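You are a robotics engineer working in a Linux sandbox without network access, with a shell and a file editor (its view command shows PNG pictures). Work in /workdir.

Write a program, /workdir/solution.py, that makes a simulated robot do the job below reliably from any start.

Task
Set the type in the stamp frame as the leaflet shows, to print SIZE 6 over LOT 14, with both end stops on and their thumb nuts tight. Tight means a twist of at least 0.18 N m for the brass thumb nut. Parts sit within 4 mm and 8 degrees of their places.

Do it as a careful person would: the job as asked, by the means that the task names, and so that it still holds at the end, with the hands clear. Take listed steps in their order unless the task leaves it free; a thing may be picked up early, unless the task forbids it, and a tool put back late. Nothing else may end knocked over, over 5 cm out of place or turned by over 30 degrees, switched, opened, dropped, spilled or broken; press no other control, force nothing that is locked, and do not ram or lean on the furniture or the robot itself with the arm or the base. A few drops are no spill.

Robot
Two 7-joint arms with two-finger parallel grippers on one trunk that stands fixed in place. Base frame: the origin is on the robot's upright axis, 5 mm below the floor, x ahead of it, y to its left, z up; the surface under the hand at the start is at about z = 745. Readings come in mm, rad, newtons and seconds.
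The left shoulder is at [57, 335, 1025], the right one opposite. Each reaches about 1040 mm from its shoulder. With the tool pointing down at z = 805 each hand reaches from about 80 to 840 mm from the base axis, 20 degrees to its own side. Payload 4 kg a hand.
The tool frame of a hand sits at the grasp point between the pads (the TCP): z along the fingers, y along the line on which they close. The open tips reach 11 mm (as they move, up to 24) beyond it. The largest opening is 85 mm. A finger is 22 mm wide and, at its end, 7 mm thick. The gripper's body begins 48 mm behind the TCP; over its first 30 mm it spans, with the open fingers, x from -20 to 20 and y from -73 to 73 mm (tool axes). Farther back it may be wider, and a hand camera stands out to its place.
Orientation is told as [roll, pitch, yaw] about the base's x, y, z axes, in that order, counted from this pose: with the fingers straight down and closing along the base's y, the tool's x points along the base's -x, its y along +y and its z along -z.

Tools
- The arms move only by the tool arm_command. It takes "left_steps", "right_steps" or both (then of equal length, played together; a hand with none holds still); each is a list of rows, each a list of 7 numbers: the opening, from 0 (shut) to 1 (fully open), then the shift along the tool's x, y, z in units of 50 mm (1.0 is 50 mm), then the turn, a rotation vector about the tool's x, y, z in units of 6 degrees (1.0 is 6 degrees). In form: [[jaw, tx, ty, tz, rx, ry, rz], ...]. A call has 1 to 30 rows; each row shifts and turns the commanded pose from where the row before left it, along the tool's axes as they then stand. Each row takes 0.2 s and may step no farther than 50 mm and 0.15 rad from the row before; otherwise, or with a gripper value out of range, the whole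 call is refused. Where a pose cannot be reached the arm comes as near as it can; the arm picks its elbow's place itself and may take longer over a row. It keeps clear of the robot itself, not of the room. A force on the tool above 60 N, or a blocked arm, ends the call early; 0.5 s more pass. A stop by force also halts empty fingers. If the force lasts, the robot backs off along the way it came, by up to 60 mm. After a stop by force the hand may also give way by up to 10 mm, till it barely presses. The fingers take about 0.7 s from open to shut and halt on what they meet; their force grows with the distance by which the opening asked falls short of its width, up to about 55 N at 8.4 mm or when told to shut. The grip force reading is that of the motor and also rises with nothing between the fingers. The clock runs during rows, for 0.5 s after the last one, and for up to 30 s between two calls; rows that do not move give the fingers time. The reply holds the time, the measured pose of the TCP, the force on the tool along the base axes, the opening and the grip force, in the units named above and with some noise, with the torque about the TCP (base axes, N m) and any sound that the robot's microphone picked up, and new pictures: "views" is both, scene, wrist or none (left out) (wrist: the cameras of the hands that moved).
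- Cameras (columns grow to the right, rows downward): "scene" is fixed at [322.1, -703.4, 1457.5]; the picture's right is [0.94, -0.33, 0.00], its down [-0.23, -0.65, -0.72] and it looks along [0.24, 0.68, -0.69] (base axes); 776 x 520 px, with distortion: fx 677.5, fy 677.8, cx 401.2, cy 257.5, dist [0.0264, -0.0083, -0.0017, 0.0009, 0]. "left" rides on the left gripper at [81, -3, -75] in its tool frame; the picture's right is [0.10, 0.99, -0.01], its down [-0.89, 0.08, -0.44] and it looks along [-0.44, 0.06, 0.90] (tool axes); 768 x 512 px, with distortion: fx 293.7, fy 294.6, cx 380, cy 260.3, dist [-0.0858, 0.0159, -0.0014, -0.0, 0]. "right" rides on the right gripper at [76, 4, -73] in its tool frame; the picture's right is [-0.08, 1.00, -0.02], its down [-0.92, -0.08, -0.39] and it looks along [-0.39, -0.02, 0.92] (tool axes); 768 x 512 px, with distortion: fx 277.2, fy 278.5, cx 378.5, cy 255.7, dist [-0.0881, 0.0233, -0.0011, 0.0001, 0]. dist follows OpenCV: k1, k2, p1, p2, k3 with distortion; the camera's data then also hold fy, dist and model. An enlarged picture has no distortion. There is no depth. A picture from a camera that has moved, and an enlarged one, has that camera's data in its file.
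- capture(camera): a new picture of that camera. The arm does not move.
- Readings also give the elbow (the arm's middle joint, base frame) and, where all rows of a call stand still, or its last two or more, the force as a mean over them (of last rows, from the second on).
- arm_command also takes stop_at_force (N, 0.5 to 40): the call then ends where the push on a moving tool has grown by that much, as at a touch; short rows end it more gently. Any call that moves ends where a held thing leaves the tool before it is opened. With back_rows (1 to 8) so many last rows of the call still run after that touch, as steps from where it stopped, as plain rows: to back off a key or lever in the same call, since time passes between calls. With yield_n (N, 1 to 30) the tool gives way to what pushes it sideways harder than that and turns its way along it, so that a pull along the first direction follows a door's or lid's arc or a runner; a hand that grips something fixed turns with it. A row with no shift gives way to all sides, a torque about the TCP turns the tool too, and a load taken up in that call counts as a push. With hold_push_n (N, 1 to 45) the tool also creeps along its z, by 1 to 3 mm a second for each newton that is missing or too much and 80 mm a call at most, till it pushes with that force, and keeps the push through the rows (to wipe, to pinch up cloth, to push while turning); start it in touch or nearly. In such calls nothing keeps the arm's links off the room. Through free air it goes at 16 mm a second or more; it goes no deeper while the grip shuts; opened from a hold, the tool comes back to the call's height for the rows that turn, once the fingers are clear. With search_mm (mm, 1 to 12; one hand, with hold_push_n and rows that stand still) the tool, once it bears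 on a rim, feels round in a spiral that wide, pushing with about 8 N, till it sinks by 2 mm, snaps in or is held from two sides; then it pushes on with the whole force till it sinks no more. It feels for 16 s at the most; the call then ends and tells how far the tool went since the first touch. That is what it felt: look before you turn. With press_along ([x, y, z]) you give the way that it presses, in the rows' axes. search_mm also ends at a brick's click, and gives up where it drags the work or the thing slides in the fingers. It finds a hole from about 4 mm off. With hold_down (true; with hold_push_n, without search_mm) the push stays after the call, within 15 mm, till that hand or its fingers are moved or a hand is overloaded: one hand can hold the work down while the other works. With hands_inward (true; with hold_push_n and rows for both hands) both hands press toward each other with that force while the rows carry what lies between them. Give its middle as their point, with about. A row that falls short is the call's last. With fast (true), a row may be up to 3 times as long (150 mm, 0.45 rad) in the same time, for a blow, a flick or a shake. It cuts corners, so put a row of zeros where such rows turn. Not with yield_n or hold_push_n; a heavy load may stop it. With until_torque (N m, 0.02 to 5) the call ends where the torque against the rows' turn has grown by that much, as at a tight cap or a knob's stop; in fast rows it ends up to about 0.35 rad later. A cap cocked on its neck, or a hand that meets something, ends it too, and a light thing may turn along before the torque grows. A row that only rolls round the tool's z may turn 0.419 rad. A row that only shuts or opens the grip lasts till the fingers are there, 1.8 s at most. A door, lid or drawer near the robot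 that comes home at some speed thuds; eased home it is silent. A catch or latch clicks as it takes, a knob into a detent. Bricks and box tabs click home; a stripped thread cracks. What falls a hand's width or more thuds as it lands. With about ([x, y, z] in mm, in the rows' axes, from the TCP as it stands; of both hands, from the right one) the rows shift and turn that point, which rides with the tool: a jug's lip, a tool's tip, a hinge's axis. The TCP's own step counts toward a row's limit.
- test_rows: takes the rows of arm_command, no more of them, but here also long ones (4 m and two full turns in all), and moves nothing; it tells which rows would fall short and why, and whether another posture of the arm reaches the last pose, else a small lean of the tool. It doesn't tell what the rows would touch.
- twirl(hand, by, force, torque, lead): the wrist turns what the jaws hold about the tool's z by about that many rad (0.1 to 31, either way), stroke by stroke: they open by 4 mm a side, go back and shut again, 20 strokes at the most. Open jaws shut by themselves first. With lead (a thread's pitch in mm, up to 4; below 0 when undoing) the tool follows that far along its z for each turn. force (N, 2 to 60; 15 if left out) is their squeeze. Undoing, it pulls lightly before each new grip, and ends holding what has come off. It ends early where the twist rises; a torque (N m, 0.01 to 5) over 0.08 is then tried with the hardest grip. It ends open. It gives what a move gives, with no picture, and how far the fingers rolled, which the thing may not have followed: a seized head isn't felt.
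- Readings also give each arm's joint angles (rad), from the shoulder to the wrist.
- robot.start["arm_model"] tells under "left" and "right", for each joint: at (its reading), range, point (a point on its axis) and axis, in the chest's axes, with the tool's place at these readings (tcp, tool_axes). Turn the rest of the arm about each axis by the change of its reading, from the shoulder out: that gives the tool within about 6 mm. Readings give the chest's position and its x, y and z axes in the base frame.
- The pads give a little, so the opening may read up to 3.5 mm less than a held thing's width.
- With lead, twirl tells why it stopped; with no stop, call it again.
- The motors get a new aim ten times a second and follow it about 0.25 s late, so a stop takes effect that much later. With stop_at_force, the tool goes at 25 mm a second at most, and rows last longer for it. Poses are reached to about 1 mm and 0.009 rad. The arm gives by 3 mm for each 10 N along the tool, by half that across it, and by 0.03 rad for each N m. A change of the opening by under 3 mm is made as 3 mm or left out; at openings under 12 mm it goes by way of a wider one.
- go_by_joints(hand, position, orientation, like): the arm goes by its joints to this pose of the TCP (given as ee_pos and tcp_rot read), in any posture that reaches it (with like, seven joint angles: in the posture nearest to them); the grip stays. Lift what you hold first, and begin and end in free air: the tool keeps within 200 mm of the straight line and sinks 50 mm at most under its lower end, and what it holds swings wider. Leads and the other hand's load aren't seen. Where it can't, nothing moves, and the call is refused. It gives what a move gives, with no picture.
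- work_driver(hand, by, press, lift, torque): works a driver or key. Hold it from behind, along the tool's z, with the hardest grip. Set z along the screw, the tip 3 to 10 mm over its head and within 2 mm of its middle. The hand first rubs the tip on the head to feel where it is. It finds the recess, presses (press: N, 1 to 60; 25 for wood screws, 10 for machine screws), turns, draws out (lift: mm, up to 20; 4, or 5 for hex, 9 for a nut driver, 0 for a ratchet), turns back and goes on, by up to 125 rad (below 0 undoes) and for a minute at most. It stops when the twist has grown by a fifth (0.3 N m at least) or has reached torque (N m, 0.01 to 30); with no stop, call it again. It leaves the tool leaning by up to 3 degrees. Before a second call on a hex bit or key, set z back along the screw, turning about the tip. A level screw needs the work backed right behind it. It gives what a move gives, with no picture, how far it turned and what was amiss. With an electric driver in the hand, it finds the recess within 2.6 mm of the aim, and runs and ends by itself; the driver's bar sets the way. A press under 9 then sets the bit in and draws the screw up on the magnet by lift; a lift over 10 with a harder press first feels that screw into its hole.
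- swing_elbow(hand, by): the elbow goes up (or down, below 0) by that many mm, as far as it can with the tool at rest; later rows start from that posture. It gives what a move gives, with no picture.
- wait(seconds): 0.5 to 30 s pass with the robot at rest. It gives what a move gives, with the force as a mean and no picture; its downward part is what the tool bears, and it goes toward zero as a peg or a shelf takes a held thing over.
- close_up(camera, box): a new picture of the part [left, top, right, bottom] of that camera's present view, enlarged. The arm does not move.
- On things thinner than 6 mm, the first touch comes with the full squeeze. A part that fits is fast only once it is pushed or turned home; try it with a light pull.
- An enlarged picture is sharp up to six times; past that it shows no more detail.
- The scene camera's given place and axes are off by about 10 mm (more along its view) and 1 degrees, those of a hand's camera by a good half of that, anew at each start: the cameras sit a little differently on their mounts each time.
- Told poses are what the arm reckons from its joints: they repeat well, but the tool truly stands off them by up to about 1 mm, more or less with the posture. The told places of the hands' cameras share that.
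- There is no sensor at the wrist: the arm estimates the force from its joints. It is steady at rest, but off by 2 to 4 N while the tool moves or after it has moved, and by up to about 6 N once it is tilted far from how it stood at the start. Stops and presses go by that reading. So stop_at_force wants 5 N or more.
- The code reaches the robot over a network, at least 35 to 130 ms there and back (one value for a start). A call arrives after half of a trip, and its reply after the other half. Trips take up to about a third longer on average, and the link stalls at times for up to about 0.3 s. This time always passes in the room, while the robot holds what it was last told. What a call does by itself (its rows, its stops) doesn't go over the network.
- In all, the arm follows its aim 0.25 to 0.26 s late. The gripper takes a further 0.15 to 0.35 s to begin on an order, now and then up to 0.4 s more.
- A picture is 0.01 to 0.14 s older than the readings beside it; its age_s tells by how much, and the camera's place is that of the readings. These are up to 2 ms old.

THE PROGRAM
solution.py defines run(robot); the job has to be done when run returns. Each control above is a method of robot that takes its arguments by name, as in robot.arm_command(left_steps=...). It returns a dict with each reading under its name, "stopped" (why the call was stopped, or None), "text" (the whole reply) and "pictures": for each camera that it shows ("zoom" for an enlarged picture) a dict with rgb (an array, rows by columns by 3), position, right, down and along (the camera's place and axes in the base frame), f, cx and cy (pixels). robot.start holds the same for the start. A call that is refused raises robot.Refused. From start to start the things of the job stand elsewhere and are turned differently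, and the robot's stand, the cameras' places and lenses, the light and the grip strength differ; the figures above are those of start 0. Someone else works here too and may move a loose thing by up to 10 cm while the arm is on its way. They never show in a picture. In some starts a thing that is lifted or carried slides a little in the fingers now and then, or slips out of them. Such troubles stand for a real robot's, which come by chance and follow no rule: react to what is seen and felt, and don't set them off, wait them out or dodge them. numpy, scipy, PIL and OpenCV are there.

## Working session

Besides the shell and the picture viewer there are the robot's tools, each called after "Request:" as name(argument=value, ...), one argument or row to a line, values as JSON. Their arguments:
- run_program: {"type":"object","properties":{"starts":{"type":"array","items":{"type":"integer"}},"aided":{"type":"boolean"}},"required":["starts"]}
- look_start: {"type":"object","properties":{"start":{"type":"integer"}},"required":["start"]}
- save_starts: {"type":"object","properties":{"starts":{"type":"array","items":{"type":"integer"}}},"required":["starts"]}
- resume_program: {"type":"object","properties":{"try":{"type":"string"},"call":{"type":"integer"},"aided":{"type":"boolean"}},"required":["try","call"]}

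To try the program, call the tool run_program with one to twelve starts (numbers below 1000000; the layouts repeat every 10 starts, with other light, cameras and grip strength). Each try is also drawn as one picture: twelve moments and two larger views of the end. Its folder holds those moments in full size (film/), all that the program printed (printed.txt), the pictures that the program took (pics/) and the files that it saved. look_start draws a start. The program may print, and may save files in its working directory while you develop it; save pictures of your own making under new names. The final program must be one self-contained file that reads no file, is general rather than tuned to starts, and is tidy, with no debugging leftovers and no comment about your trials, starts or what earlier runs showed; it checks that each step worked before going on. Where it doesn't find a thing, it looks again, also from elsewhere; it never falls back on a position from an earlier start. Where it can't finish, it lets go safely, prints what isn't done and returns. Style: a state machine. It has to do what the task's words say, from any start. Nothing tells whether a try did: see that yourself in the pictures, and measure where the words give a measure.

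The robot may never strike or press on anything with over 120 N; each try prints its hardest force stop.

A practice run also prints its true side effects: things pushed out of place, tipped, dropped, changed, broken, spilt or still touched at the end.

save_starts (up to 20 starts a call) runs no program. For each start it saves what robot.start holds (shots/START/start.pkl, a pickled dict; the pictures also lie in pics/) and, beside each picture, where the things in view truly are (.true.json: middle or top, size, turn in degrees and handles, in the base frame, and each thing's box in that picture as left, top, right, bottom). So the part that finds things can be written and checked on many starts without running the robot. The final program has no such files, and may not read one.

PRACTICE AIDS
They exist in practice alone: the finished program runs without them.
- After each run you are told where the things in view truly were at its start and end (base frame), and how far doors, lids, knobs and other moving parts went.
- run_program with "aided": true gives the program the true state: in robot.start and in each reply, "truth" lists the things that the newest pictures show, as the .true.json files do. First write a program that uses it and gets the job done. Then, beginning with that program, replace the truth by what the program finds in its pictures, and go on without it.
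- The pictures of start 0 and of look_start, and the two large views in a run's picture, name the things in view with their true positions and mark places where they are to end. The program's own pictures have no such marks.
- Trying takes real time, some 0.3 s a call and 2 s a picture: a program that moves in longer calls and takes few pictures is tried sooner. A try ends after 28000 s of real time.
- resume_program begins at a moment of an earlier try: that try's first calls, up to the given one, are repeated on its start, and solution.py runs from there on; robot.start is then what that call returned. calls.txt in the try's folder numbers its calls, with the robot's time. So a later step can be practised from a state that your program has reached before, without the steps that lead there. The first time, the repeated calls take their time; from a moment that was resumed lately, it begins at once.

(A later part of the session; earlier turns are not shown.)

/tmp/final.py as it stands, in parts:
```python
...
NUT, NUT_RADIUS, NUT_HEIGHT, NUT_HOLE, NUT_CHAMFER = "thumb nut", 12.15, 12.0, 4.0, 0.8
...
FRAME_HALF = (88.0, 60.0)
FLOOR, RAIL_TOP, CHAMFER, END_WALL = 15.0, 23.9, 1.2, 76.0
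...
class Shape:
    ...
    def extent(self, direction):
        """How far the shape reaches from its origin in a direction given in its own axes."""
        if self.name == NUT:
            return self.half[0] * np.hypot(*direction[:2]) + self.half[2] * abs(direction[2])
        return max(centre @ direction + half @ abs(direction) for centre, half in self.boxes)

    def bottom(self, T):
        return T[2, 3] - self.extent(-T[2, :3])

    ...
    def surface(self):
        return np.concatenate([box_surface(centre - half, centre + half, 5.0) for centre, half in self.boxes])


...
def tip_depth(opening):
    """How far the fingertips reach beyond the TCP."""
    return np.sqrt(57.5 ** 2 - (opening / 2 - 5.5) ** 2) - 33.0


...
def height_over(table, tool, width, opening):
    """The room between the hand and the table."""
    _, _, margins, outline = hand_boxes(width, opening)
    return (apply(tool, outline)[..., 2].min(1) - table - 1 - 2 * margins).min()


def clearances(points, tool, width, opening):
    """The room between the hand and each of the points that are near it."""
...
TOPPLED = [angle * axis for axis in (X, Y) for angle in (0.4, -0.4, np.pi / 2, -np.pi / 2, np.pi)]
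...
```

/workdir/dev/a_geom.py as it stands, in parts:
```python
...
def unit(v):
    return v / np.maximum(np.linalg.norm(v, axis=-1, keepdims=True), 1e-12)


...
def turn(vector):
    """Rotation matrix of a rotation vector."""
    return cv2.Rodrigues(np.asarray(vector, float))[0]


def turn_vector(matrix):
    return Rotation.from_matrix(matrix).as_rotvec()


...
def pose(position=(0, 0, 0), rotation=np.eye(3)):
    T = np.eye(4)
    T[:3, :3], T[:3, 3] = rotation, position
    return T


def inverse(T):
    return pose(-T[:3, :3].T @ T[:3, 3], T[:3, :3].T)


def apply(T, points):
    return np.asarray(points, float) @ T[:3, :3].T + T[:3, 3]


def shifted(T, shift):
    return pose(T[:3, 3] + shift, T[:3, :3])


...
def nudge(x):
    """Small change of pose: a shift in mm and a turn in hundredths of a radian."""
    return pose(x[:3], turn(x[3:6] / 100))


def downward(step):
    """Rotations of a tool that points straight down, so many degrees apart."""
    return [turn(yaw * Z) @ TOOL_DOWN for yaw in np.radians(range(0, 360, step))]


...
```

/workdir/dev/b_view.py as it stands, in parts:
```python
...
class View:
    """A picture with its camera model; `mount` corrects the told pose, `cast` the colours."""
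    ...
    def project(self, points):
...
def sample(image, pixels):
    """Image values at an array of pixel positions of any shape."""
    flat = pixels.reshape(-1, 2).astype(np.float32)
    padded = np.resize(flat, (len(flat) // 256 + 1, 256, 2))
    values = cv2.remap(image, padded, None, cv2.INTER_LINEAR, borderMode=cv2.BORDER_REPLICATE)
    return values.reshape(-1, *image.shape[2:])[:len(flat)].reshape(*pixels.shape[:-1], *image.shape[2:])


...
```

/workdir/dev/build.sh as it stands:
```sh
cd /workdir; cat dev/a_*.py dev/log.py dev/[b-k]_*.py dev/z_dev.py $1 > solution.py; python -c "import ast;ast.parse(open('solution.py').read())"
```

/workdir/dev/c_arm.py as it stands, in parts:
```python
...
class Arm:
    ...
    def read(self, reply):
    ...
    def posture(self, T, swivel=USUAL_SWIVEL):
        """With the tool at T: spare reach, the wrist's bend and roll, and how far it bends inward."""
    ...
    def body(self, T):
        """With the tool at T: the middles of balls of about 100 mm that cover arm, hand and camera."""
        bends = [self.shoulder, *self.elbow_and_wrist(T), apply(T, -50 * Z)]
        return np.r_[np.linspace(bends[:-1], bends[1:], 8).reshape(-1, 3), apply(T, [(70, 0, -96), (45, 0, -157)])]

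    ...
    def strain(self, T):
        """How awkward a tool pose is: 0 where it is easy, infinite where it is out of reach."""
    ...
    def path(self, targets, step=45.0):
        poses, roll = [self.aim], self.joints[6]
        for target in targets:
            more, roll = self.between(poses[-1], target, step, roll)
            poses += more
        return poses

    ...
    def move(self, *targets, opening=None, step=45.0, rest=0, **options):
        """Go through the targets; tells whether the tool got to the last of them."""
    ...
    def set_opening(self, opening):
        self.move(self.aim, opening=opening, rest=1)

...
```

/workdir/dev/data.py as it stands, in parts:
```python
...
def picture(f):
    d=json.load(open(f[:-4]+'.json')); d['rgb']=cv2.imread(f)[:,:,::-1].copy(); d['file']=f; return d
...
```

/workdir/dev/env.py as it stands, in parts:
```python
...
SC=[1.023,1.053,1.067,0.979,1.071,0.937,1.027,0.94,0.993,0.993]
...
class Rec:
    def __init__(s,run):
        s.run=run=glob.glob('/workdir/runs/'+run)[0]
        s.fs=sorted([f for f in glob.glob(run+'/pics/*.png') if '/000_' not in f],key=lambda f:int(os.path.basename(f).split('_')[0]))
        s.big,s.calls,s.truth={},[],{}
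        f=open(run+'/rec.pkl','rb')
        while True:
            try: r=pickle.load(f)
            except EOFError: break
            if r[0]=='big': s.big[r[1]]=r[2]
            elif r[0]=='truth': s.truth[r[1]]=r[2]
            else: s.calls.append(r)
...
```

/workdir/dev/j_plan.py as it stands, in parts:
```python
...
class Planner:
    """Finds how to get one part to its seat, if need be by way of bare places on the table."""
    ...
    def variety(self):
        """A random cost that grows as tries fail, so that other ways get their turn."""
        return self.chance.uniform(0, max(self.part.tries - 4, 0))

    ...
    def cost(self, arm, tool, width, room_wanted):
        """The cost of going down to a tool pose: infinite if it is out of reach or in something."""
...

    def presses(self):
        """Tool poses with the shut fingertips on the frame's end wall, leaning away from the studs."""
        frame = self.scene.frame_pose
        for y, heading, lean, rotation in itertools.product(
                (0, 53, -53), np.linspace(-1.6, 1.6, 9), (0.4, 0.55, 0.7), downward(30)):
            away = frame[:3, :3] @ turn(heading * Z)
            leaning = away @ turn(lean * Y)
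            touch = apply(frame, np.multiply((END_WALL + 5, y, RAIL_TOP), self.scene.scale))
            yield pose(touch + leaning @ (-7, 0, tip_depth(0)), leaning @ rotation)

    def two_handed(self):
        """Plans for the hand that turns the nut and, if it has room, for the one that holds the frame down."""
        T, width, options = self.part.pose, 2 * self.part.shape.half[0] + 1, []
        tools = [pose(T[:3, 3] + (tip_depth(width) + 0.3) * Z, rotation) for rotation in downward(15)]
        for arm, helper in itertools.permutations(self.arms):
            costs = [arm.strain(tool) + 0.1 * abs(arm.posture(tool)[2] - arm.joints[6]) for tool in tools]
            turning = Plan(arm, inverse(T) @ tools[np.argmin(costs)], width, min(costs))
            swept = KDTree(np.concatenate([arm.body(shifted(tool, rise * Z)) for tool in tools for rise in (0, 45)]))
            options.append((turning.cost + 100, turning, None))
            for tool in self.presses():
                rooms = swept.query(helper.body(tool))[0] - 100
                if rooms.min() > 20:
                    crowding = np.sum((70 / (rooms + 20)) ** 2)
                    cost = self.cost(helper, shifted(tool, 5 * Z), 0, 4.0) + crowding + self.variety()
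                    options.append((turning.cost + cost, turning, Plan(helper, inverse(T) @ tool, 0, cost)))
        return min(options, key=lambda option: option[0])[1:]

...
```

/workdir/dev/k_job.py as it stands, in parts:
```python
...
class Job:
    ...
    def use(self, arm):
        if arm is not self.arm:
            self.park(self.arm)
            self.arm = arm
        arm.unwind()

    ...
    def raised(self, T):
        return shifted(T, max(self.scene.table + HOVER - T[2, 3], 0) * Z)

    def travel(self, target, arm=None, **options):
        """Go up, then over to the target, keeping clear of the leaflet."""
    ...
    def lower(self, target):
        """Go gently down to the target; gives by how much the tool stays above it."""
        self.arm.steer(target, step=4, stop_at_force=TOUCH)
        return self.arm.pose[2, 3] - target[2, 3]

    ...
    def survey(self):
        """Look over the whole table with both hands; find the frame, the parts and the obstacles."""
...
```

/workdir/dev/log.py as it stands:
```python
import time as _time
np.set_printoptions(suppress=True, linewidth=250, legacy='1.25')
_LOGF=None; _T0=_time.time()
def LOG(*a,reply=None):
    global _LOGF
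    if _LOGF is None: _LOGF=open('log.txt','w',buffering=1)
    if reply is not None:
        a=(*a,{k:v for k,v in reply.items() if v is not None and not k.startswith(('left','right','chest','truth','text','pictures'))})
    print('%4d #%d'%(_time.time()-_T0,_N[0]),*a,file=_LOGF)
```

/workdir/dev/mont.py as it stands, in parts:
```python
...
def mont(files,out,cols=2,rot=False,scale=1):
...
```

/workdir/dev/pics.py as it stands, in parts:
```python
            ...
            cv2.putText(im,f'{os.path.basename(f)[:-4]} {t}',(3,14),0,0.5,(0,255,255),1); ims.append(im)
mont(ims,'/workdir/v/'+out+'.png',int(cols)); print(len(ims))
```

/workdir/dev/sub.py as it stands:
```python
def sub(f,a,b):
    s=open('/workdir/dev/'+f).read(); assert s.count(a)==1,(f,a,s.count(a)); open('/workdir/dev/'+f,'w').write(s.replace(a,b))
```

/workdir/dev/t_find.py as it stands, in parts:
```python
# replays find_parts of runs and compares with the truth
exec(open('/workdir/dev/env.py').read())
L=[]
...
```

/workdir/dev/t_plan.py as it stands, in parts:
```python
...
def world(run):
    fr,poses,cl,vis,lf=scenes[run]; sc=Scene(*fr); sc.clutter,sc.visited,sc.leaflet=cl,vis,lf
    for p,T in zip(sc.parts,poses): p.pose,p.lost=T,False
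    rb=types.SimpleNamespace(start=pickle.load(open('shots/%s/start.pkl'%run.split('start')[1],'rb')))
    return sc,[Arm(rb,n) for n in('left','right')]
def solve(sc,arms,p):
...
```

```bash
cd /workdir && cat dev/data.py | head -30; cat dev/t_plan.py; cat > dev/t_last.py <<'E'
# usage: t_last.py out run:x,y,z,yaw ... ; top view of the frame and a crop of the nuts from the last pictures
exec(open('/workdir/dev/env.py').read())
ims=[]
for a in sys.argv[2:]:
    run,p=a.split(':'); x,y,z,yaw=map(float,p.split(',')); s=SC[int(run[-1])]
    F=pose((x,y,z-24.5*s),turn(Z*np.radians(yaw)))
    fs=sorted([f for f in glob.glob('/workdir/runs/'+run+'/pics/*.png')],key=lambda f:int(os.path.basename(f).split('_')[0]))[-4:]
    vs=[View(picture(f)) for f in fs]
    v=max(vs,key=lambda v:unit(v.eye-F[:3,3])[2])
    g=np.stack(np.broadcast_arrays(np.linspace(-100,100,330)[None],np.linspace(70,-70,230)[:,None],38.),-1)*s
    top=sample(v.rgb,v.project(apply(F,g)))[...,::-1].copy(); cv2.putText(top,run,(3,14),0,0.5,(0,255,255),1)
    P=apply(F,np.array((-60,0,38))*s); v=min(vs,key=lambda v:unit(v.eye-P)[2]); d=unit(v.eye-P); r=unit(np.cross(Z,d)); u=np.cross(d,r)
    g=P+np.linspace(-60,60,300)[None,:,None]*r+np.linspace(46,-46,230)[:,None,None]*u
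    ims.append(np.hstack([top,sample(v.rgb,v.project(g))[...,::-1]]))
mont(ims,'/workdir/v/'+sys.argv[1]+'.png',2)
E
python3 dev/t_last.py last1 029_start100:558,12,770,-87 029_start101:544,-19,770,-89 029_start102:520,59,759,-157 029_start103:593,96,767,-81 029_start104:508,46,759,-92 029_start105:519,16,761,-30
```

```text
import json,glob,cv2,numpy as np
def picture(f):
    d=json.load(open(f[:-4]+'.json')); d['rgb']=cv2.imread(f)[:,:,::-1].copy(); d['file']=f; return d
def load(run,n=None):
    log=json.load(open(f'/workdir/runs/{run}/log.json'))
    fs=sorted([f for f in glob.glob(f'/workdir/runs/{run}/pics/*.png') if '/000_' not in f])
    assert len(fs)==len(log),(len(fs),len(log))
    log=log[:n]
    for l,f in zip(log,fs):
        l['pic']=picture(f); l['tool']=np.array(l['tool']); l['file']=f
    return log
RUNS=['004_start0']+['005_start%d'%s for s in (1,2,3,4,5,6,7,8,9,13,16,19)]
exec(open('dev/env.py').read())
import types
scenes=pickle.load(open('dev/scenes.pkl','rb'))
def world(run):
    fr,poses,cl,vis,lf=scenes[run]; sc=Scene(*fr); sc.clutter,sc.visited,sc.leaflet=cl,vis,lf
    for p,T in zip(sc.parts,poses): p.pose,p.lost=T,False
    rb=types.SimpleNamespace(start=pickle.load(open('shots/%s/start.pkl'%run.split('start')[1],'rb')))
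    return sc,[Arm(rb,n) for n in('left','right')]
def solve(sc,arms,p):
    o=p.shape.name[:3]+':'; t=time.time()
    for k in range(5):
        pl=Planner(sc,arms,p).plan()
        if pl is None: o+='NONE'; break
        tool=p.pose@pl.grasp; goal=sc.frame_pose@pl.goal if pl.final else pl.goal
        o+='%s%d/%.1f'%(pl.arm.name[0],np.degrees(np.arccos(min(-tool[2,2],1)))+.5,pl.cost)
        p.pose=goal
        if pl.final: break
        o+='>(%d,%d,%d,%d)'%(*goal[:2,3],quarter_turns(p.shape,goal[:3,:3]),np.degrees(np.arccos(min(1,-(goal@pl.grasp)[2,2]))))
    p.pose=sc.frame_pose@p.seat; p.seated=True
    return o+(' %.0fs'%(time.time()-t) if time.time()-t>1.5 else '')
if __name__=='__main__':
  for run in RUNS[:10]+RUNS[11:12]:
    sc,arms=world(run); t=time.time()
    print(run[4:],' '.join(solve(sc,arms,p) for p in sc.parts),round(time.time()-t))
```

View /workdir/v/last1.png

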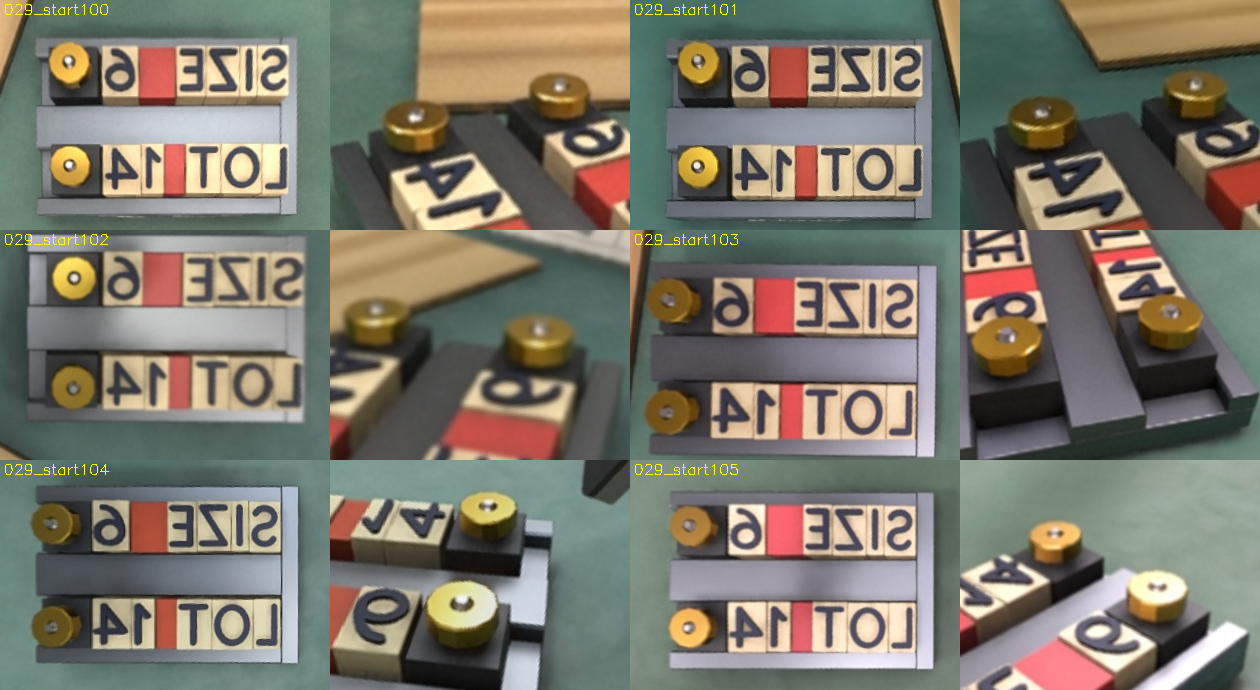

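```bash
cd /workdir && cat > dev/t_rand.py <<'E'
__name__='x'
exec(open('dev/t_plan.py').read())
lo,hi=map(int,sys.argv[1:3])
for seed in range(lo,hi):
    rng=np.random.default_rng(seed); run=RUNS[seed%10]; sc,arms=world(run); t=time.time()
    m=np.array([1,rng.choice([1,1,-1]),1])
    sc.clutter=sc.clutter*m; sc.leaflet=sc.leaflet*m; sc.visited=sc.visited*m[:2]
    places=[np.r_[p.pose[:2,3],p.shape.bottom(p.pose)]*m for p in sc.parts]
    sc.frame_pose=pose(sc.frame_pose[:3,3]*m+(*rng.uniform(-25,25,2),0),turn(Z*rng.uniform(0,6.283)))
    pts=apply(sc.frame_pose,sc.frame.surface)[:,:2]
    for p,i in zip(sc.parts,rng.permutation(16)):
        R0=np.eye(3)
        if rng.random()<0.12: R0=turn(TOPPLED[rng.choice([2,3,4,7,8])]) if p.shape.name!=NUT else turn(np.pi*X)
        for k in range(999):
            R=turn(Z*rng.uniform(0,6.283))@R0; T=pose(places[i]+(*rng.normal(0,3+k,2),p.shape.extent(-R[2])),R)
            q=apply(T,p.shape.surface)[:,:2]
            if KDTree(pts).query(q)[0].min()>12: break
        p.pose=T; pts=np.r_[pts,q]
    sc.clutter=sc.clutter[KDTree(pts).query(sc.clutter[:,:2])[0]>8]
    out=[]
    for p in sc.parts:
        P=p.pose; o=solve(sc,arms,p)
        if 'NONE' in o or o.count('>')>2: out.append('%s@%s up%s'%(o,P[:2,3].round(),P[2,:3].round()))
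        if p.shape.name==NUT:
            a,b=Planner(sc,arms,p).two_handed()
            if b is None or a.cost>3 or b.cost>12: out.append('TWO %.1f %s'%(a.cost,b and round(b.cost,1)))
    print(seed,m[1],sc.frame_pose[:2,3].round(),round(np.degrees(np.arctan2(sc.frame_pose[1,0],sc.frame_pose[0,0]))),out,flush=True)
E
(OMP_NUM_THREADS=1 timeout 560 python3 dev/t_rand.py 0 20 > /tmp/a.txt 2>&1 & OMP_NUM_THREADS=1 timeout 560 python3 dev/t_rand.py 20 40 > /tmp/b.txt 2>&1; wait); cat /tmp/a.txt /tmp/b.txt
```

```text
0 -1 [546. -35.] 6 ['TWO 0.0 None', 'TWO 0.0 13.8']
1 1 [566. -37.] -18 []
2 -1 [509. -43.] 33 []
3 -1 [579. -80.] -150 ['TWO 0.0 12.5', 'TWO 0.0 14.0']
4 -1 [508. -21.] 29 []
5 -1 [533. -15.] 103 []
6 1 [534.  66.] 135 []
7 -1 [570. -50.] 81 []
8 -1 [ 603. -147.] -76 []
9 1 [470.  61.] -80 []
10 -1 [543.   4.] 54 []
11 1 [544. -14.] 10 []
12 1 [542.  43.] 65 []
13 -1 [610. -80.] 94 []
14 1 [501.  55.] -50 []
15 -1 [534. -24.] 16 ['TWO 0.0 None']
16 1 [539.  52.] 125 []
17 -1 [533. -61.] 133 ['TWO 0.0 13.8']
18 -1 [ 590. -149.] 30 ['TWO 0.0 12.1']
19 1 [502.  45.] 22 []
20 -1 [555. -31.] -172 []
21 1 [549.  -8.] 32 []
22 -1 [504. -79.] -125 []
23 1 [600.  77.] 41 []
24 1 [503.  49.] -178 []
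25 1 [493.   2.] 132 ['TWO 0.0 12.8']
26 -1 [529. -94.] -103 []
27 1 [541.  45.] 116 []
28 1 [598. 151.] 12 ['TWO 0.0 None', 'TWO 0.0 13.5']
29 -1 [481. -55.] 95 []
30 1 [554.  -8.] -147 ['TWO 0.0 14.6']
31 1 [522. -10.] 170 []
32 -1 [523. -65.] 116 ['O:l24/7.8>(375,-105,2,24)r28/11.5>(375,-255,1,62)r35/7.6>(375,-255,0,55)r0/1.4 5s@[855. 215.] up[ 0.  0. -1.]']
33 -1 [596. -75.] 92 []
34 1 [526.  32.] -126 []
35 1 [516.  38.] -19 ['TWO 0.0 13.3']
36 1 [537.  92.] 145 []
37 1 [558.  42.] -107 []
38 1 [566. 149.] -132 ['TWO 0.1 12.9']
39 -1 [482. -74.] 110 ['TWO 0.0 12.1']
```

```bash
cd /workdir && cat > dev/t_two.py <<'E'
__name__='x'
exec(open('dev/t_plan.py').read())
def setup(run,x,y,yaw):
    sc,arms=world(run); sc.frame_pose=pose((x,y,sc.table),turn(Z*np.radians(yaw)))
    for p in sc.parts: p.pose,p.seated=sc.frame_pose@p.seat,True
    sc.clutter=sc.clutter[np.hypot(*(sc.clutter[:,:2]-(x,y)).T)>120]
    return sc,arms
if len(sys.argv)>1:
  for x,y in eval(sys.argv[1]):
    o=''; t=time.time()
    for yaw in eval(sys.argv[2]):
        sc,arms=setup(RUNS[5],x,y,yaw); o+=' |%d'%yaw
        for p in sc.parts[-2:]:
            a,b=Planner(sc,arms,p).two_handed()
            if b is None: o+=' NONE'; continue
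            T=p.pose; tools=[pose(T[:3,3]+(tip_depth(a.width)+.3)*Z,r) for r in downward(15)]
            room=KDTree(np.concatenate([a.arm.body(shifted(tl,r*Z)) for tl in tools for r in (0,45)])).query(b.arm.body(T@b.grasp))[0].min()-100
            o+=' %s%d/%d'%(a.arm.name[0],room,np.degrees(np.arccos(-(T@b.grasp)[2,2])))
    print(x,y,o,round(time.time()-t),flush=True)
E
(timeout 560 python3 dev/t_two.py "[(480,0),(550,-40)]" "range(-30,61,15)" > /tmp/a.txt 2>&1 & timeout 560 python3 dev/t_two.py "[(540,60),(600,150)]" "range(-30,61,15)" > /tmp/b.txt 2>&1; wait); cat /tmp/a.txt /tmp/b.txt
python3 - <<'E'
import sys; sys.argv=['x']
exec(open('dev/t_two.py').read())
sc,arms=setup(RUNS[5],550,-40,8); p=sc.parts[-2]; pl=Planner(sc,arms,p); T=p.pose
tools=[pose(T[:3,3]+(tip_depth(24)+.3)*Z,r) for r in downward(15)]
for arm,h in itertools.permutations(arms):
    sw=KDTree(np.concatenate([arm.body(shifted(tl,r*Z)) for tl in tools for r in (0,45)])); rows=[]
    for tool in pl.presses():
        r=sw.query(h.body(tool))[0]-100
        rows.append((r.min(),r.argmin(),h.strain(tool),pl.cost(h,shifted(tool,5*Z),0,4),*(inverse(sc.frame_pose)@tool)[:3,2]))
    rows=np.array(rows); print(arm.name); print(rows[np.argsort(-rows[:,0])[:2]]); ok=rows[rows[:,3]<np.inf]; print(ok[np.argsort(-ok[:,0])[:3]])
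E
```

```text
480 0  |-30 l31/40 l31/40 |-15 l30/40 l26/40 |0 l27/40 r27/40 |15 r26/40 r30/40 |30 r31/40 r31/40 |45 r31/40 r31/40 |60 r31/40 r31/40 7
550 -40  |-30 l30/40 l26/40 |-15 l27/40 NONE |0 NONE NONE |15 NONE r27/40 |30 r26/40 r27/40 |45 r31/40 r30/40 |60 r31/40 r31/40 6
540 60  |-30 l30/40 l26/40 |-15 l27/40 NONE |0 NONE r27/40 |15 NONE r27/40 |30 r26/40 r30/40 |45 r31/40 r31/40 |60 r31/40 r31/40 7
600 150  |-30 l27/40 NONE |-15 NONE NONE |0 NONE NONE |15 NONE r27/40 |30 NONE r27/40 |45 r26/40 r30/40 |60 r31/40 r31/40 6
left
[[47.15 23.     inf   inf -0.59  0.25 -0.76]
 [47.15 23.     inf   inf -0.59  0.25 -0.76]]
[[ 2.68 20.    0.    1.78  0.02  0.64 -0.76]
 [ 2.68 20.    0.    1.74  0.02  0.64 -0.76]
 [ 2.68 20.    0.    1.78  0.02  0.64 -0.76]]
right
[[29.74 23.     inf   inf -0.64 -0.   -0.76]
 [29.74 23.     inf   inf -0.64 -0.   -0.76]]
[[18.89 20.    0.85  3.06 -0.45 -0.46 -0.76]
 [18.89 20.    0.85  4.03 -0.45 -0.46 -0.76]
 [ 8.76 24.    0.85  4.03 -0.45 -0.46 -0.76]]
```

```bash
cd /workdir && python3 - <<'E'
exec(open('/workdir/dev/sub.py').read())
sub('j_plan.py','np.linspace(-1.6, 1.6, 9), (0.4, 0.55, 0.7), downward(30))','np.linspace(-1.6, 1.6, 9), (0.55, 0.7, 0.85, 1.0), downward(30))')
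sub('j_plan.py','''                    crowding = np.sum((70 / (rooms + 20)) ** 2)
                    cost = self.cost(helper, shifted(tool, 5 * Z), 0, 4.0) + crowding + self.variety()
''','''                    crowding, flatness = np.sum((70 / (rooms + 20)) ** 2), 50 * max(tool[2, 2] + 0.76, 0)
                    cost = self.cost(helper, shifted(tool, 5 * Z), 0, 4.0) + crowding + flatness + self.variety()
''')
E
(timeout 560 python3 dev/t_two.py "[(480,0),(550,-40),(620,-60),(440,150)]" "[*range(-30,31,15),90,180,-90]" > /tmp/a.txt 2>&1 & timeout 560 python3 dev/t_two.py "[(540,60),(600,150),(640,40),(520,200)]" "[*range(-30,31,15),90,180,-90]" > /tmp/b.txt 2>&1; wait); cat /tmp/a.txt /tmp/b.txt; cat dev/x_nut.py
```

```text
480 0  |-30 l31/40 l31/40 |-15 l30/40 l26/40 |0 l27/40 r27/40 |15 r26/40 r30/40 |30 r31/40 r31/40 |90 r31/40 r31/40 |180 l30/40 r30/40 |-90 l31/40 l31/40 12
550 -40  |-30 l30/40 l26/40 |-15 l27/40 l27/48 |0 l61/57 r61/57 |15 r27/48 r27/40 |30 r26/40 r27/40 |90 r31/40 r31/40 |180 r26/40 r30/40 |-90 l31/40 l31/40 12
620 -60  |-30 l27/40 l27/48 |-15 l61/57 l35/57 |0 NONE NONE |15 r35/57 r61/57 |30 r27/48 r27/40 |90 r31/40 r31/40 |180 r26/40 r30/40 |-90 l31/40 l31/40 12
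440 150  |-30 l30/40 l31/40 |-15 l27/40 l26/40 |0 l27/40 r27/40 |15 r31/40 r31/40 |30 r31/40 r31/40 |90 r31/40 r31/40 |180 l20/31 l20/31 |-90 l26/40 l30/40 13
540 60  |-30 l30/40 l26/40 |-15 l27/40 l27/48 |0 l61/57 r27/40 |15 r27/48 r27/40 |30 r26/40 r30/40 |90 r31/40 r31/40 |180 l30/40 l26/40 |-90 l31/40 l31/40 11
600 150  |-30 l27/40 l27/48 |-15 l61/57 l35/57 |0 NONE NONE |15 r35/57 r27/40 |30 r27/48 r27/40 |90 r31/40 r31/40 |180 l30/40 l20/31 |-90 l31/40 l31/40 11
640 40  |-30 l27/40 l27/48 |-15 l61/57 l35/57 |0 NONE NONE |15 r35/57 r61/57 |30 r27/48 r27/40 |90 r31/40 r31/40 |180 l29/40 l26/40 |-90 l31/40 l31/40 11
520 200  |-30 l27/40 l27/48 |-15 l27/40 l27/48 |0 l61/57 r27/40 |15 r26/40 r27/40 |30 r26/40 r30/40 |90 r31/40 r31/40 |180 l20/31 l20/31 |-90 l31/40 l31/40 12
def run(robot):
    L,R=Arm(robot,'left'),Arm(robot,'right')
    import pickle
    out=[]
    for a in (L,R): a.mount,a.cast=np.eye(4),0
    def shot(a,p,r=20):
        v=a.look(); px=v.project(p+corners(-r*np.ones(3),r*np.ones(3))*0.7)
        box=np.clip([px.min(0),px.max(0)],0,v.size).ravel()
        z=robot.close_up(camera=a.name,box=[int(b) for b in box])['pictures']['zoom']
        out.append((z,a.name,a.pose,R.pose,R.width))
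    p=np.array([562.1,-182.5,759.4])
    R.move(pose(p+(0,0,90),TOOL_DOWN),opening=36,rest=1)
    R.move(pose(p+(0,0,20.0),TOOL_DOWN),step=15,rest=1)
    R.set_opening(0)
    R.move(pose((540,-40,950),TOOL_DOWN),rest=1)
    shot(R,apply(R.pose,(0,0,20.0)))
    L.move(pose((540,160,930),turn(np.pi/2*Z)@TOOL_DOWN),rest=1)
    L.move(pose((540,70,925),turn(-0.55*X)@turn(-np.pi/2*Z)@TOOL_DOWN),rest=1)
    for a in (-0.4,0.0,0.15,0.3,0.6,1.0):
        R.move(pose((540,-40,930),turn(a*X)@TOOL_DOWN@turn(np.pi/2*Z)),rest=1)
        shot(L,apply(R.pose,(0,0,20.0)),25)
    pickle.dump(out,open('nut.pkl','wb'))
```

```bash
cd /workdir && python3 - <<'E'
import sys; sys.argv=['x']
exec(open('dev/t_two.py').read())
sc,arms=setup(RUNS[5],600,150,0); p=sc.parts[-2]; pl=Planner(sc,arms,p); T=p.pose
print(sc.leaflet.min(0),sc.leaflet.max(0),arms[0].hand)
tools=[pose(T[:3,3]+(tip_depth(24)+.3)*Z,r) for r in downward(15)]
for arm,h in itertools.permutations(arms):
    sw=KDTree(np.concatenate([arm.body(shifted(tl,r*Z)) for tl in tools for r in (0,45)])); rows=[]
    for tool in pl.presses():
        r=sw.query(h.body(tool))[0]-100
        rows.append((r.min(),r.argmin(),h.strain(tool),pl.cost(h,shifted(tool,5*Z),0,4),*(inverse(sc.frame_pose)@tool)[:3,2],(inverse(sc.frame_pose)@tool)[1,3],*h.posture(tool),height_over(sc.table,shifted(tool,5*Z),0,9),clearances(pl.obstacles,shifted(tool,5*Z),0,9).min()))
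    rows=np.array(rows); print(arm.name); ok=rows[rows[:,2]<np.inf]; print(ok[np.argsort(-ok[:,0])[:24:6]]); ok=rows[rows[:,3]<np.inf]; print(ok[np.argsort(-ok[:,0])[:2]])
E
```

```text
[ 797.34 -236.22  737.81] [1076.61  203.7   997.23] 309.50042003202515
left
[[ 49.79  23.     0.      inf   0.02   0.84  -0.54 -66.25 104.16   0.79  -2.14   0.45   0.64  -0.79]
 [ 49.79  23.     0.      inf   0.02   0.84  -0.54 -66.25 104.16   0.79   1.     0.45   0.64  -0.79]
 [ 40.64  23.     0.      inf   0.02   0.75  -0.66 -63.23  98.48   0.75   0.21   0.55  14.77  -2.  ]
 [ 31.89  23.     0.      inf   0.02   0.64  -0.76 -59.9   86.9    0.77  -1.11   0.65  20.89  -3.54]]
[[  3.28  20.     0.     1.78   0.02   0.64  -0.76 -10.26  67.97   0.79  -2.26   0.67  20.89   0.92]
 [  3.28  20.     0.     1.74   0.02   0.64  -0.76 -10.26  67.97   0.79  -1.73   0.67  22.93   0.96]]
right
[[ 26.34  23.     0.7     inf  -0.27  -0.7   -0.66  62.31  20.61   1.64   1.03   0.94  14.3   -0.9 ]
 [ 26.34  23.     0.7     inf  -0.27  -0.7   -0.66  62.31  20.61   1.64  -1.06   0.94   2.02  -0.82]
 [ 22.49  23.     0.      inf   0.02  -0.84  -0.54  66.25 104.     1.14   1.12   0.73   0.64  -0.79]
 [ 16.45  20.     0.15    inf  -0.23  -0.6   -0.76  59.21  38.55   1.49  -0.05   0.97  20.66  -2.47]]
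[[-24.1   17.     0.     1.78   0.02  -0.64  -0.76  10.26 122.75   0.92   1.32   0.74  20.89   0.92]
 [-24.1   17.     0.     1.74   0.02  -0.64  -0.76  10.26 122.75   0.92  -1.3    0.74  22.93   0.96]]
```

```bash
cd /workdir && python3 - <<'E'
exec(open('/workdir/dev/sub.py').read())
sub('j_plan.py','''                    crowding, flatness = np.sum((70 / (rooms + 20)) ** 2), 50 * max(tool[2, 2] + 0.76, 0)
                    cost = self.cost(helper, shifted(tool, 5 * Z), 0, 4.0) + crowding + flatness + self.variety()
''','''                    crowding = np.sum((70 / (rooms + 20)) ** 2)
                    cost += self.cost(helper, shifted(tool, 5 * Z), 0, 4.0) + crowding + self.variety()
''')
sub('j_plan.py','for tool in self.presses():','for tool, cost in self.presses():')
s=open('dev/j_plan.py').read()
a=s.index("    def presses(self):"); b=s.index("    def two_handed(")
s=s[:a]+'''    def presses(self):
        """Tool poses and their costs: shut fingertips on the end wall or its corners, leaning away from the studs."""
        frame = self.scene.frame_pose
        on_wall = itertools.product([END_WALL + 5], (0, 53, -53), np.linspace(-1.6, 1.6, 9), [0])
        on_corners = [(FRAME_HALF[0] + 1, 53 * side, np.pi / 2 * side, 6) for side in (1, -1)]
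        for (x, y, heading, cost), lean in itertools.product([*on_wall, *on_corners], (0.4, 0.55, 0.7)):
            leaning = frame[:3, :3] @ turn(heading * Z) @ turn(lean * Y)
            touch = apply(frame, np.multiply((x, y, RAIL_TOP), self.scene.scale))
            for rotation in downward(30):
                yield pose(touch + leaning @ (-7, 0, tip_depth(0)), leaning @ rotation), cost

'''+s[b:]
open('dev/j_plan.py','w').write(s)
sub('t_two.py',"o+=' %s%d/%d'%(a.arm.name[0],room,","o+=' %s%d/%d'%(a.arm.name[0]+'C'*bool(abs((inverse(sc.frame_pose)@T@b.grasp)[0,3]/sc.scale-89)<0.01),room,")
E
(timeout 560 python3 dev/t_two.py "[(480,0),(550,-40),(620,-60),(440,150),(650,-150)]" "[*range(-30,31,15),90,180,-90]" > /tmp/a.txt 2>&1 & timeout 560 python3 dev/t_two.py "[(540,60),(600,150),(640,40),(520,200),(420,0)]" "[*range(-30,31,15),90,180,-90]" > /tmp/b.txt 2>&1; wait); cat /tmp/a.txt /tmp/b.txt | sed 's#/40##g'; cat dev/x_drop2.py
```

```text
480 0  |-30 l31 l31 |-15 l30 l26 |0 l27 r27 |15 r26 r30 |30 r31 r31 |90 r31 r31 |180 l30 r30 |-90 l31 l31 9
550 -40  |-30 l30 l26 |-15 l27 rC37 |0 lC37 rC37 |15 lC37 r27 |30 r26 r27 |90 r31 r31 |180 r26 r30 |-90 l31 l31 8
620 -60  |-30 l27 NONE |-15 lC37 NONE |0 lC37 rC37 |15 lC37 rC37 |30 NONE r27 |90 r31 r31 |180 r26 r30 |-90 l31 l31 8
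440 150  |-30 l30 l31 |-15 l27 l26 |0 l27 r27 |15 r31 r31 |30 r31 r31 |90 r31 r31 |180 l20/31 l20/31 |-90 l26 l30 9
650 -150  |-30 l27 NONE |-15 lC37 NONE |0 lC37 rC37 |15 NONE rC37 |30 NONE rC27/31 |90 r31 r31 |180 r20/31 r20/31 |-90 rC37 l31 8
540 60  |-30 l30 l26 |-15 l27 rC37 |0 lC37 r27 |15 lC37 r27 |30 r26 r30 |90 r31 r31 |180 l30 l26 |-90 l31 l31 9
600 150  |-30 l27 NONE |-15 lC37 rC37 |0 lC37 rC37 |15 NONE r27 |30 NONE r27 |90 r31 r31 |180 l30 l20/31 |-90 l31 l31 8
640 40  |-30 l27 NONE |-15 lC37 NONE |0 lC37 rC37 |15 NONE rC37 |30 NONE r27 |90 r31 r31 |180 l29 l26 |-90 l31 l31 8
520 200  |-30 l27 rC37 |-15 l27 rC37 |0 lC37 r27 |15 lC37 r27 |30 r26 r30 |90 r31 r31 |180 l20/31 l20/31 |-90 l31 l31 8
420 0  |-30 l31 l31 |-15 l31 l31 |0 l30 r30 |15 r31 r31 |30 r31 r31 |90 r30 r26 |180 l30 r27 |-90 l26 l30 9

def experiment(job):
    rng=np.random.default_rng(int(abs(job.arm.pose[:3,3]).sum()*10)+job.robot.start['pictures']['scene']['rgb'].sum()%1000)
    carry=Job.carry; count={}; want={NUT:2,'I':2}
    Part.done=property(lambda p: p.shape.name not in want or count.get(id(p),0)>want[p.shape.name])
    def c(self):
        n=count.get(id(self.part),0)
        if self.plan.final:
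            count[id(self.part)]=n+1; self.part.tries=0
            if self.part.done: return self.replan(aside=True)
            arm=self.arm; goal=self.scene.frame_pose@self.plan.goal
            P=arm.path([self.raised(arm.aim),self.raised(goal@self.plan.grasp)],30)
            k=rng.integers(2,len(P)-1); LOG('DROP',k,len(P))
            arm.move(*P[1:k+1])
            if self.part.shape.name==NUT and n<2:
                for a in rng.permutation([.8,-.8]):
                    T=self.raised(arm.aim)@pose(rotation=turn(a*Y))
                    if arm.strain(T)<1 and T[0,3]<720 and T[2,2]<-.5: arm.move(T); break
            arm.set_opening(arm.width+12); arm.set_opening(0)
            self.still_held(); return State.SEARCH
        return carry(self)
    Job.carry=c
    job.run()
    arm=job.arms[1]; job.arm=job.arms[0]; job.park()
    arm.move(mirrored(arm,380,300,900,0,0)); arm.move(mirrored(arm,400,335,850,0,-1.45)); arm.unwind(); arm.move(mirrored(arm,380,300,900,0,0))
```

```bash
cd /workdir && python3 - <<'E'
exec(open('/workdir/dev/sub.py').read())
sub('j_plan.py',"*on_corners], (0.4, 0.55, 0.7)):","*on_corners], (0.55, 0.7, 0.85, 1.0)):")
sub('j_plan.py',"leaning @ rotation), cost\n","leaning @ rotation), cost + 45 * max(lean - 0.7, 0)\n")
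sub('j_plan.py','''            for rotation in downward(30):
                yield pose(touch + leaning @ (-7, 0, tip_depth(0)), leaning @ rotation), cost + 45 * max(lean - 0.7, 0)
''','''            position = touch + leaning @ (-7, 0, tip_depth(0))
            for rotation in downward(30):
                yield pose(position, leaning @ rotation), cost + 45 * max(lean - 0.7, 0)
''')
E
(timeout 560 python3 dev/t_two.py "[(550,-40),(620,-60),(590,30),(650,-150)]" "range(-40,41,10)" > /tmp/a.txt 2>&1 & timeout 560 python3 dev/t_two.py "[(540,60),(600,150),(640,40),(520,200)]" "range(-40,41,10)" > /tmp/b.txt 2>&1; wait); cat /tmp/a.txt /tmp/b.txt | sed 's#/40##g'
cat > dev/x_turn.py <<'E'

def experiment(job):
    job.survey(); sc=job.scene
    lay=int(np.argmin([np.hypot(*(sc.frame_pose[:2,3]-p)) for p in [(558,12),(544,-19),(519,59),(593,96),(507,45),(518,16),(567,96),(550,64),(578,139),(479,57)]]))
    yaw=np.radians({0:3,1:-14,3:14,7:88,8:-20,4:45}[lay])
    pts=KDTree(np.r_[np.concatenate([apply(p.pose,p.shape.surface) for p in sc.parts]),sc.clutter][:,:2])
    opts=[pose(sc.frame_pose[:3,3]+(a,b,0),turn(yaw*Z)) for a in range(-40,41,5) for b in range(-40,41,5)]
    rooms=[pts.query(apply(T,sc.frame.surface[::3])[:,:2])[0].min() for T in opts]; G=opts[np.argmax(rooms)]
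    LOG('TURN',lay,G[:3,3],max(rooms))
    best=min(((a.strain(sc.frame_pose@g)+a.strain(G@g)+abs(a.posture(G@g)[2]-a.posture(sc.frame_pose@g)[2]),a,g) for a in job.arms for g in [pose((0,0,FLOOR*sc.scale+1.5+tip_depth(28)),R) for R in downward(180)]),key=lambda o:o[0])
    _,arm,g=best; job.use(arm); job.travel(job.raised(sc.frame_pose@g),opening=42); arm.move(shifted(sc.frame_pose@g,20*Z),step=20); job.lower(sc.frame_pose@g); arm.set_opening(0)
    P=arm.path([G@g],5); P=[T for A,B in zip(P,P[1:]) for T in (A@nudge(np.r_[(inverse(A)@B)[:3,3]/2,50*turn_vector((inverse(A)@B)[:3,:3])]),B)]
    arm.move(*P,rest=2); arm.set_opening(42); arm.move(job.raised(arm.aim),step=20)
    job.scene=None; job.surveys=0; job.features=np.zeros((0,3)); job.run()
E
sh dev/build.sh dev/x_turn.py
```

```text
550 -40  |-40 l31 l30 |-30 l30 l26 |-20 l27 rC37 |-10 l26 rC37 |0 lC37 rC37 |10 lC37 r26 |20 lC37 r27 |30 r26 r27 |40 r26 r31 12
620 -60  |-40 l26 l26 |-30 l27 l27/48 |-20 l27 l35/57 |-10 lC37 rC37 |0 lC37 rC37 |10 lC37 rC37 |20 r35/57 rC37 |30 r27/48 r27 |40 r27/48 r26 12
590 30  |-40 l31 l26 |-30 l27 l27/48 |-20 l27 rC37 |-10 lC37 rC37 |0 lC37 rC37 |10 lC37 rC37 |20 lC37 r27 |30 r27/48 r27 |40 r26 r31 12
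650 -150  |-40 l26 l27/48 |-30 l27 l27/48 |-20 lC37 NONE |-10 lC37 NONE |0 lC37 rC37 |10 lC37 rC37 |20 r35/57 rC37 |30 r45/57 rC27/31 |40 r27/48 r26 11
540 60  |-40 l31 l26 |-30 l30 l26 |-20 l27 rC37 |-10 l26 rC37 |0 lC37 r27 |10 lC37 r26 |20 r26 r27 |30 r26 r30 |40 r30 r31 13
600 150  |-40 l26 l27/48 |-30 l27 l27/48 |-20 lC27/31 rC37 |-10 lC37 rC37 |0 lC37 rC37 |10 lC37 rC37 |20 r28/48 r27 |30 r27/48 r27 |40 r26 r31 12
640 40  |-40 l26 l27/48 |-30 l27 l27/48 |-20 lC37 l35/57 |-10 lC37 rC27/31 |0 lC37 rC37 |10 lC37 rC37 |20 r35/57 rC37 |30 r27/48 r27 |40 r27/48 r26 12
520 200  |-40 l31 l26 |-30 l27 l27/48 |-20 l27 rC37 |-10 lC37 rC37 |0 lC37 r27 |10 lC37 r26 |20 r26 r31 |30 r26 r30 |40 r30 r31 13
```

```bash
cd /workdir && sed -i 's/3:14,/3:24,/' dev/x_turn.py && sh dev/build.sh dev/x_turn.py && tail -3 solution.py | cut -c1-100
```

```text
    P=arm.path([G@g],5); P=[T for A,B in zip(P,P[1:]) for T in (A@nudge(np.r_[(inverse(A)@B)[:3,3]/2
    arm.move(*P,rest=2); arm.set_opening(42); arm.move(job.raised(arm.aim),step=20)
    job.scene=None; job.surveys=0; job.features=np.zeros((0,3)); job.run()
```

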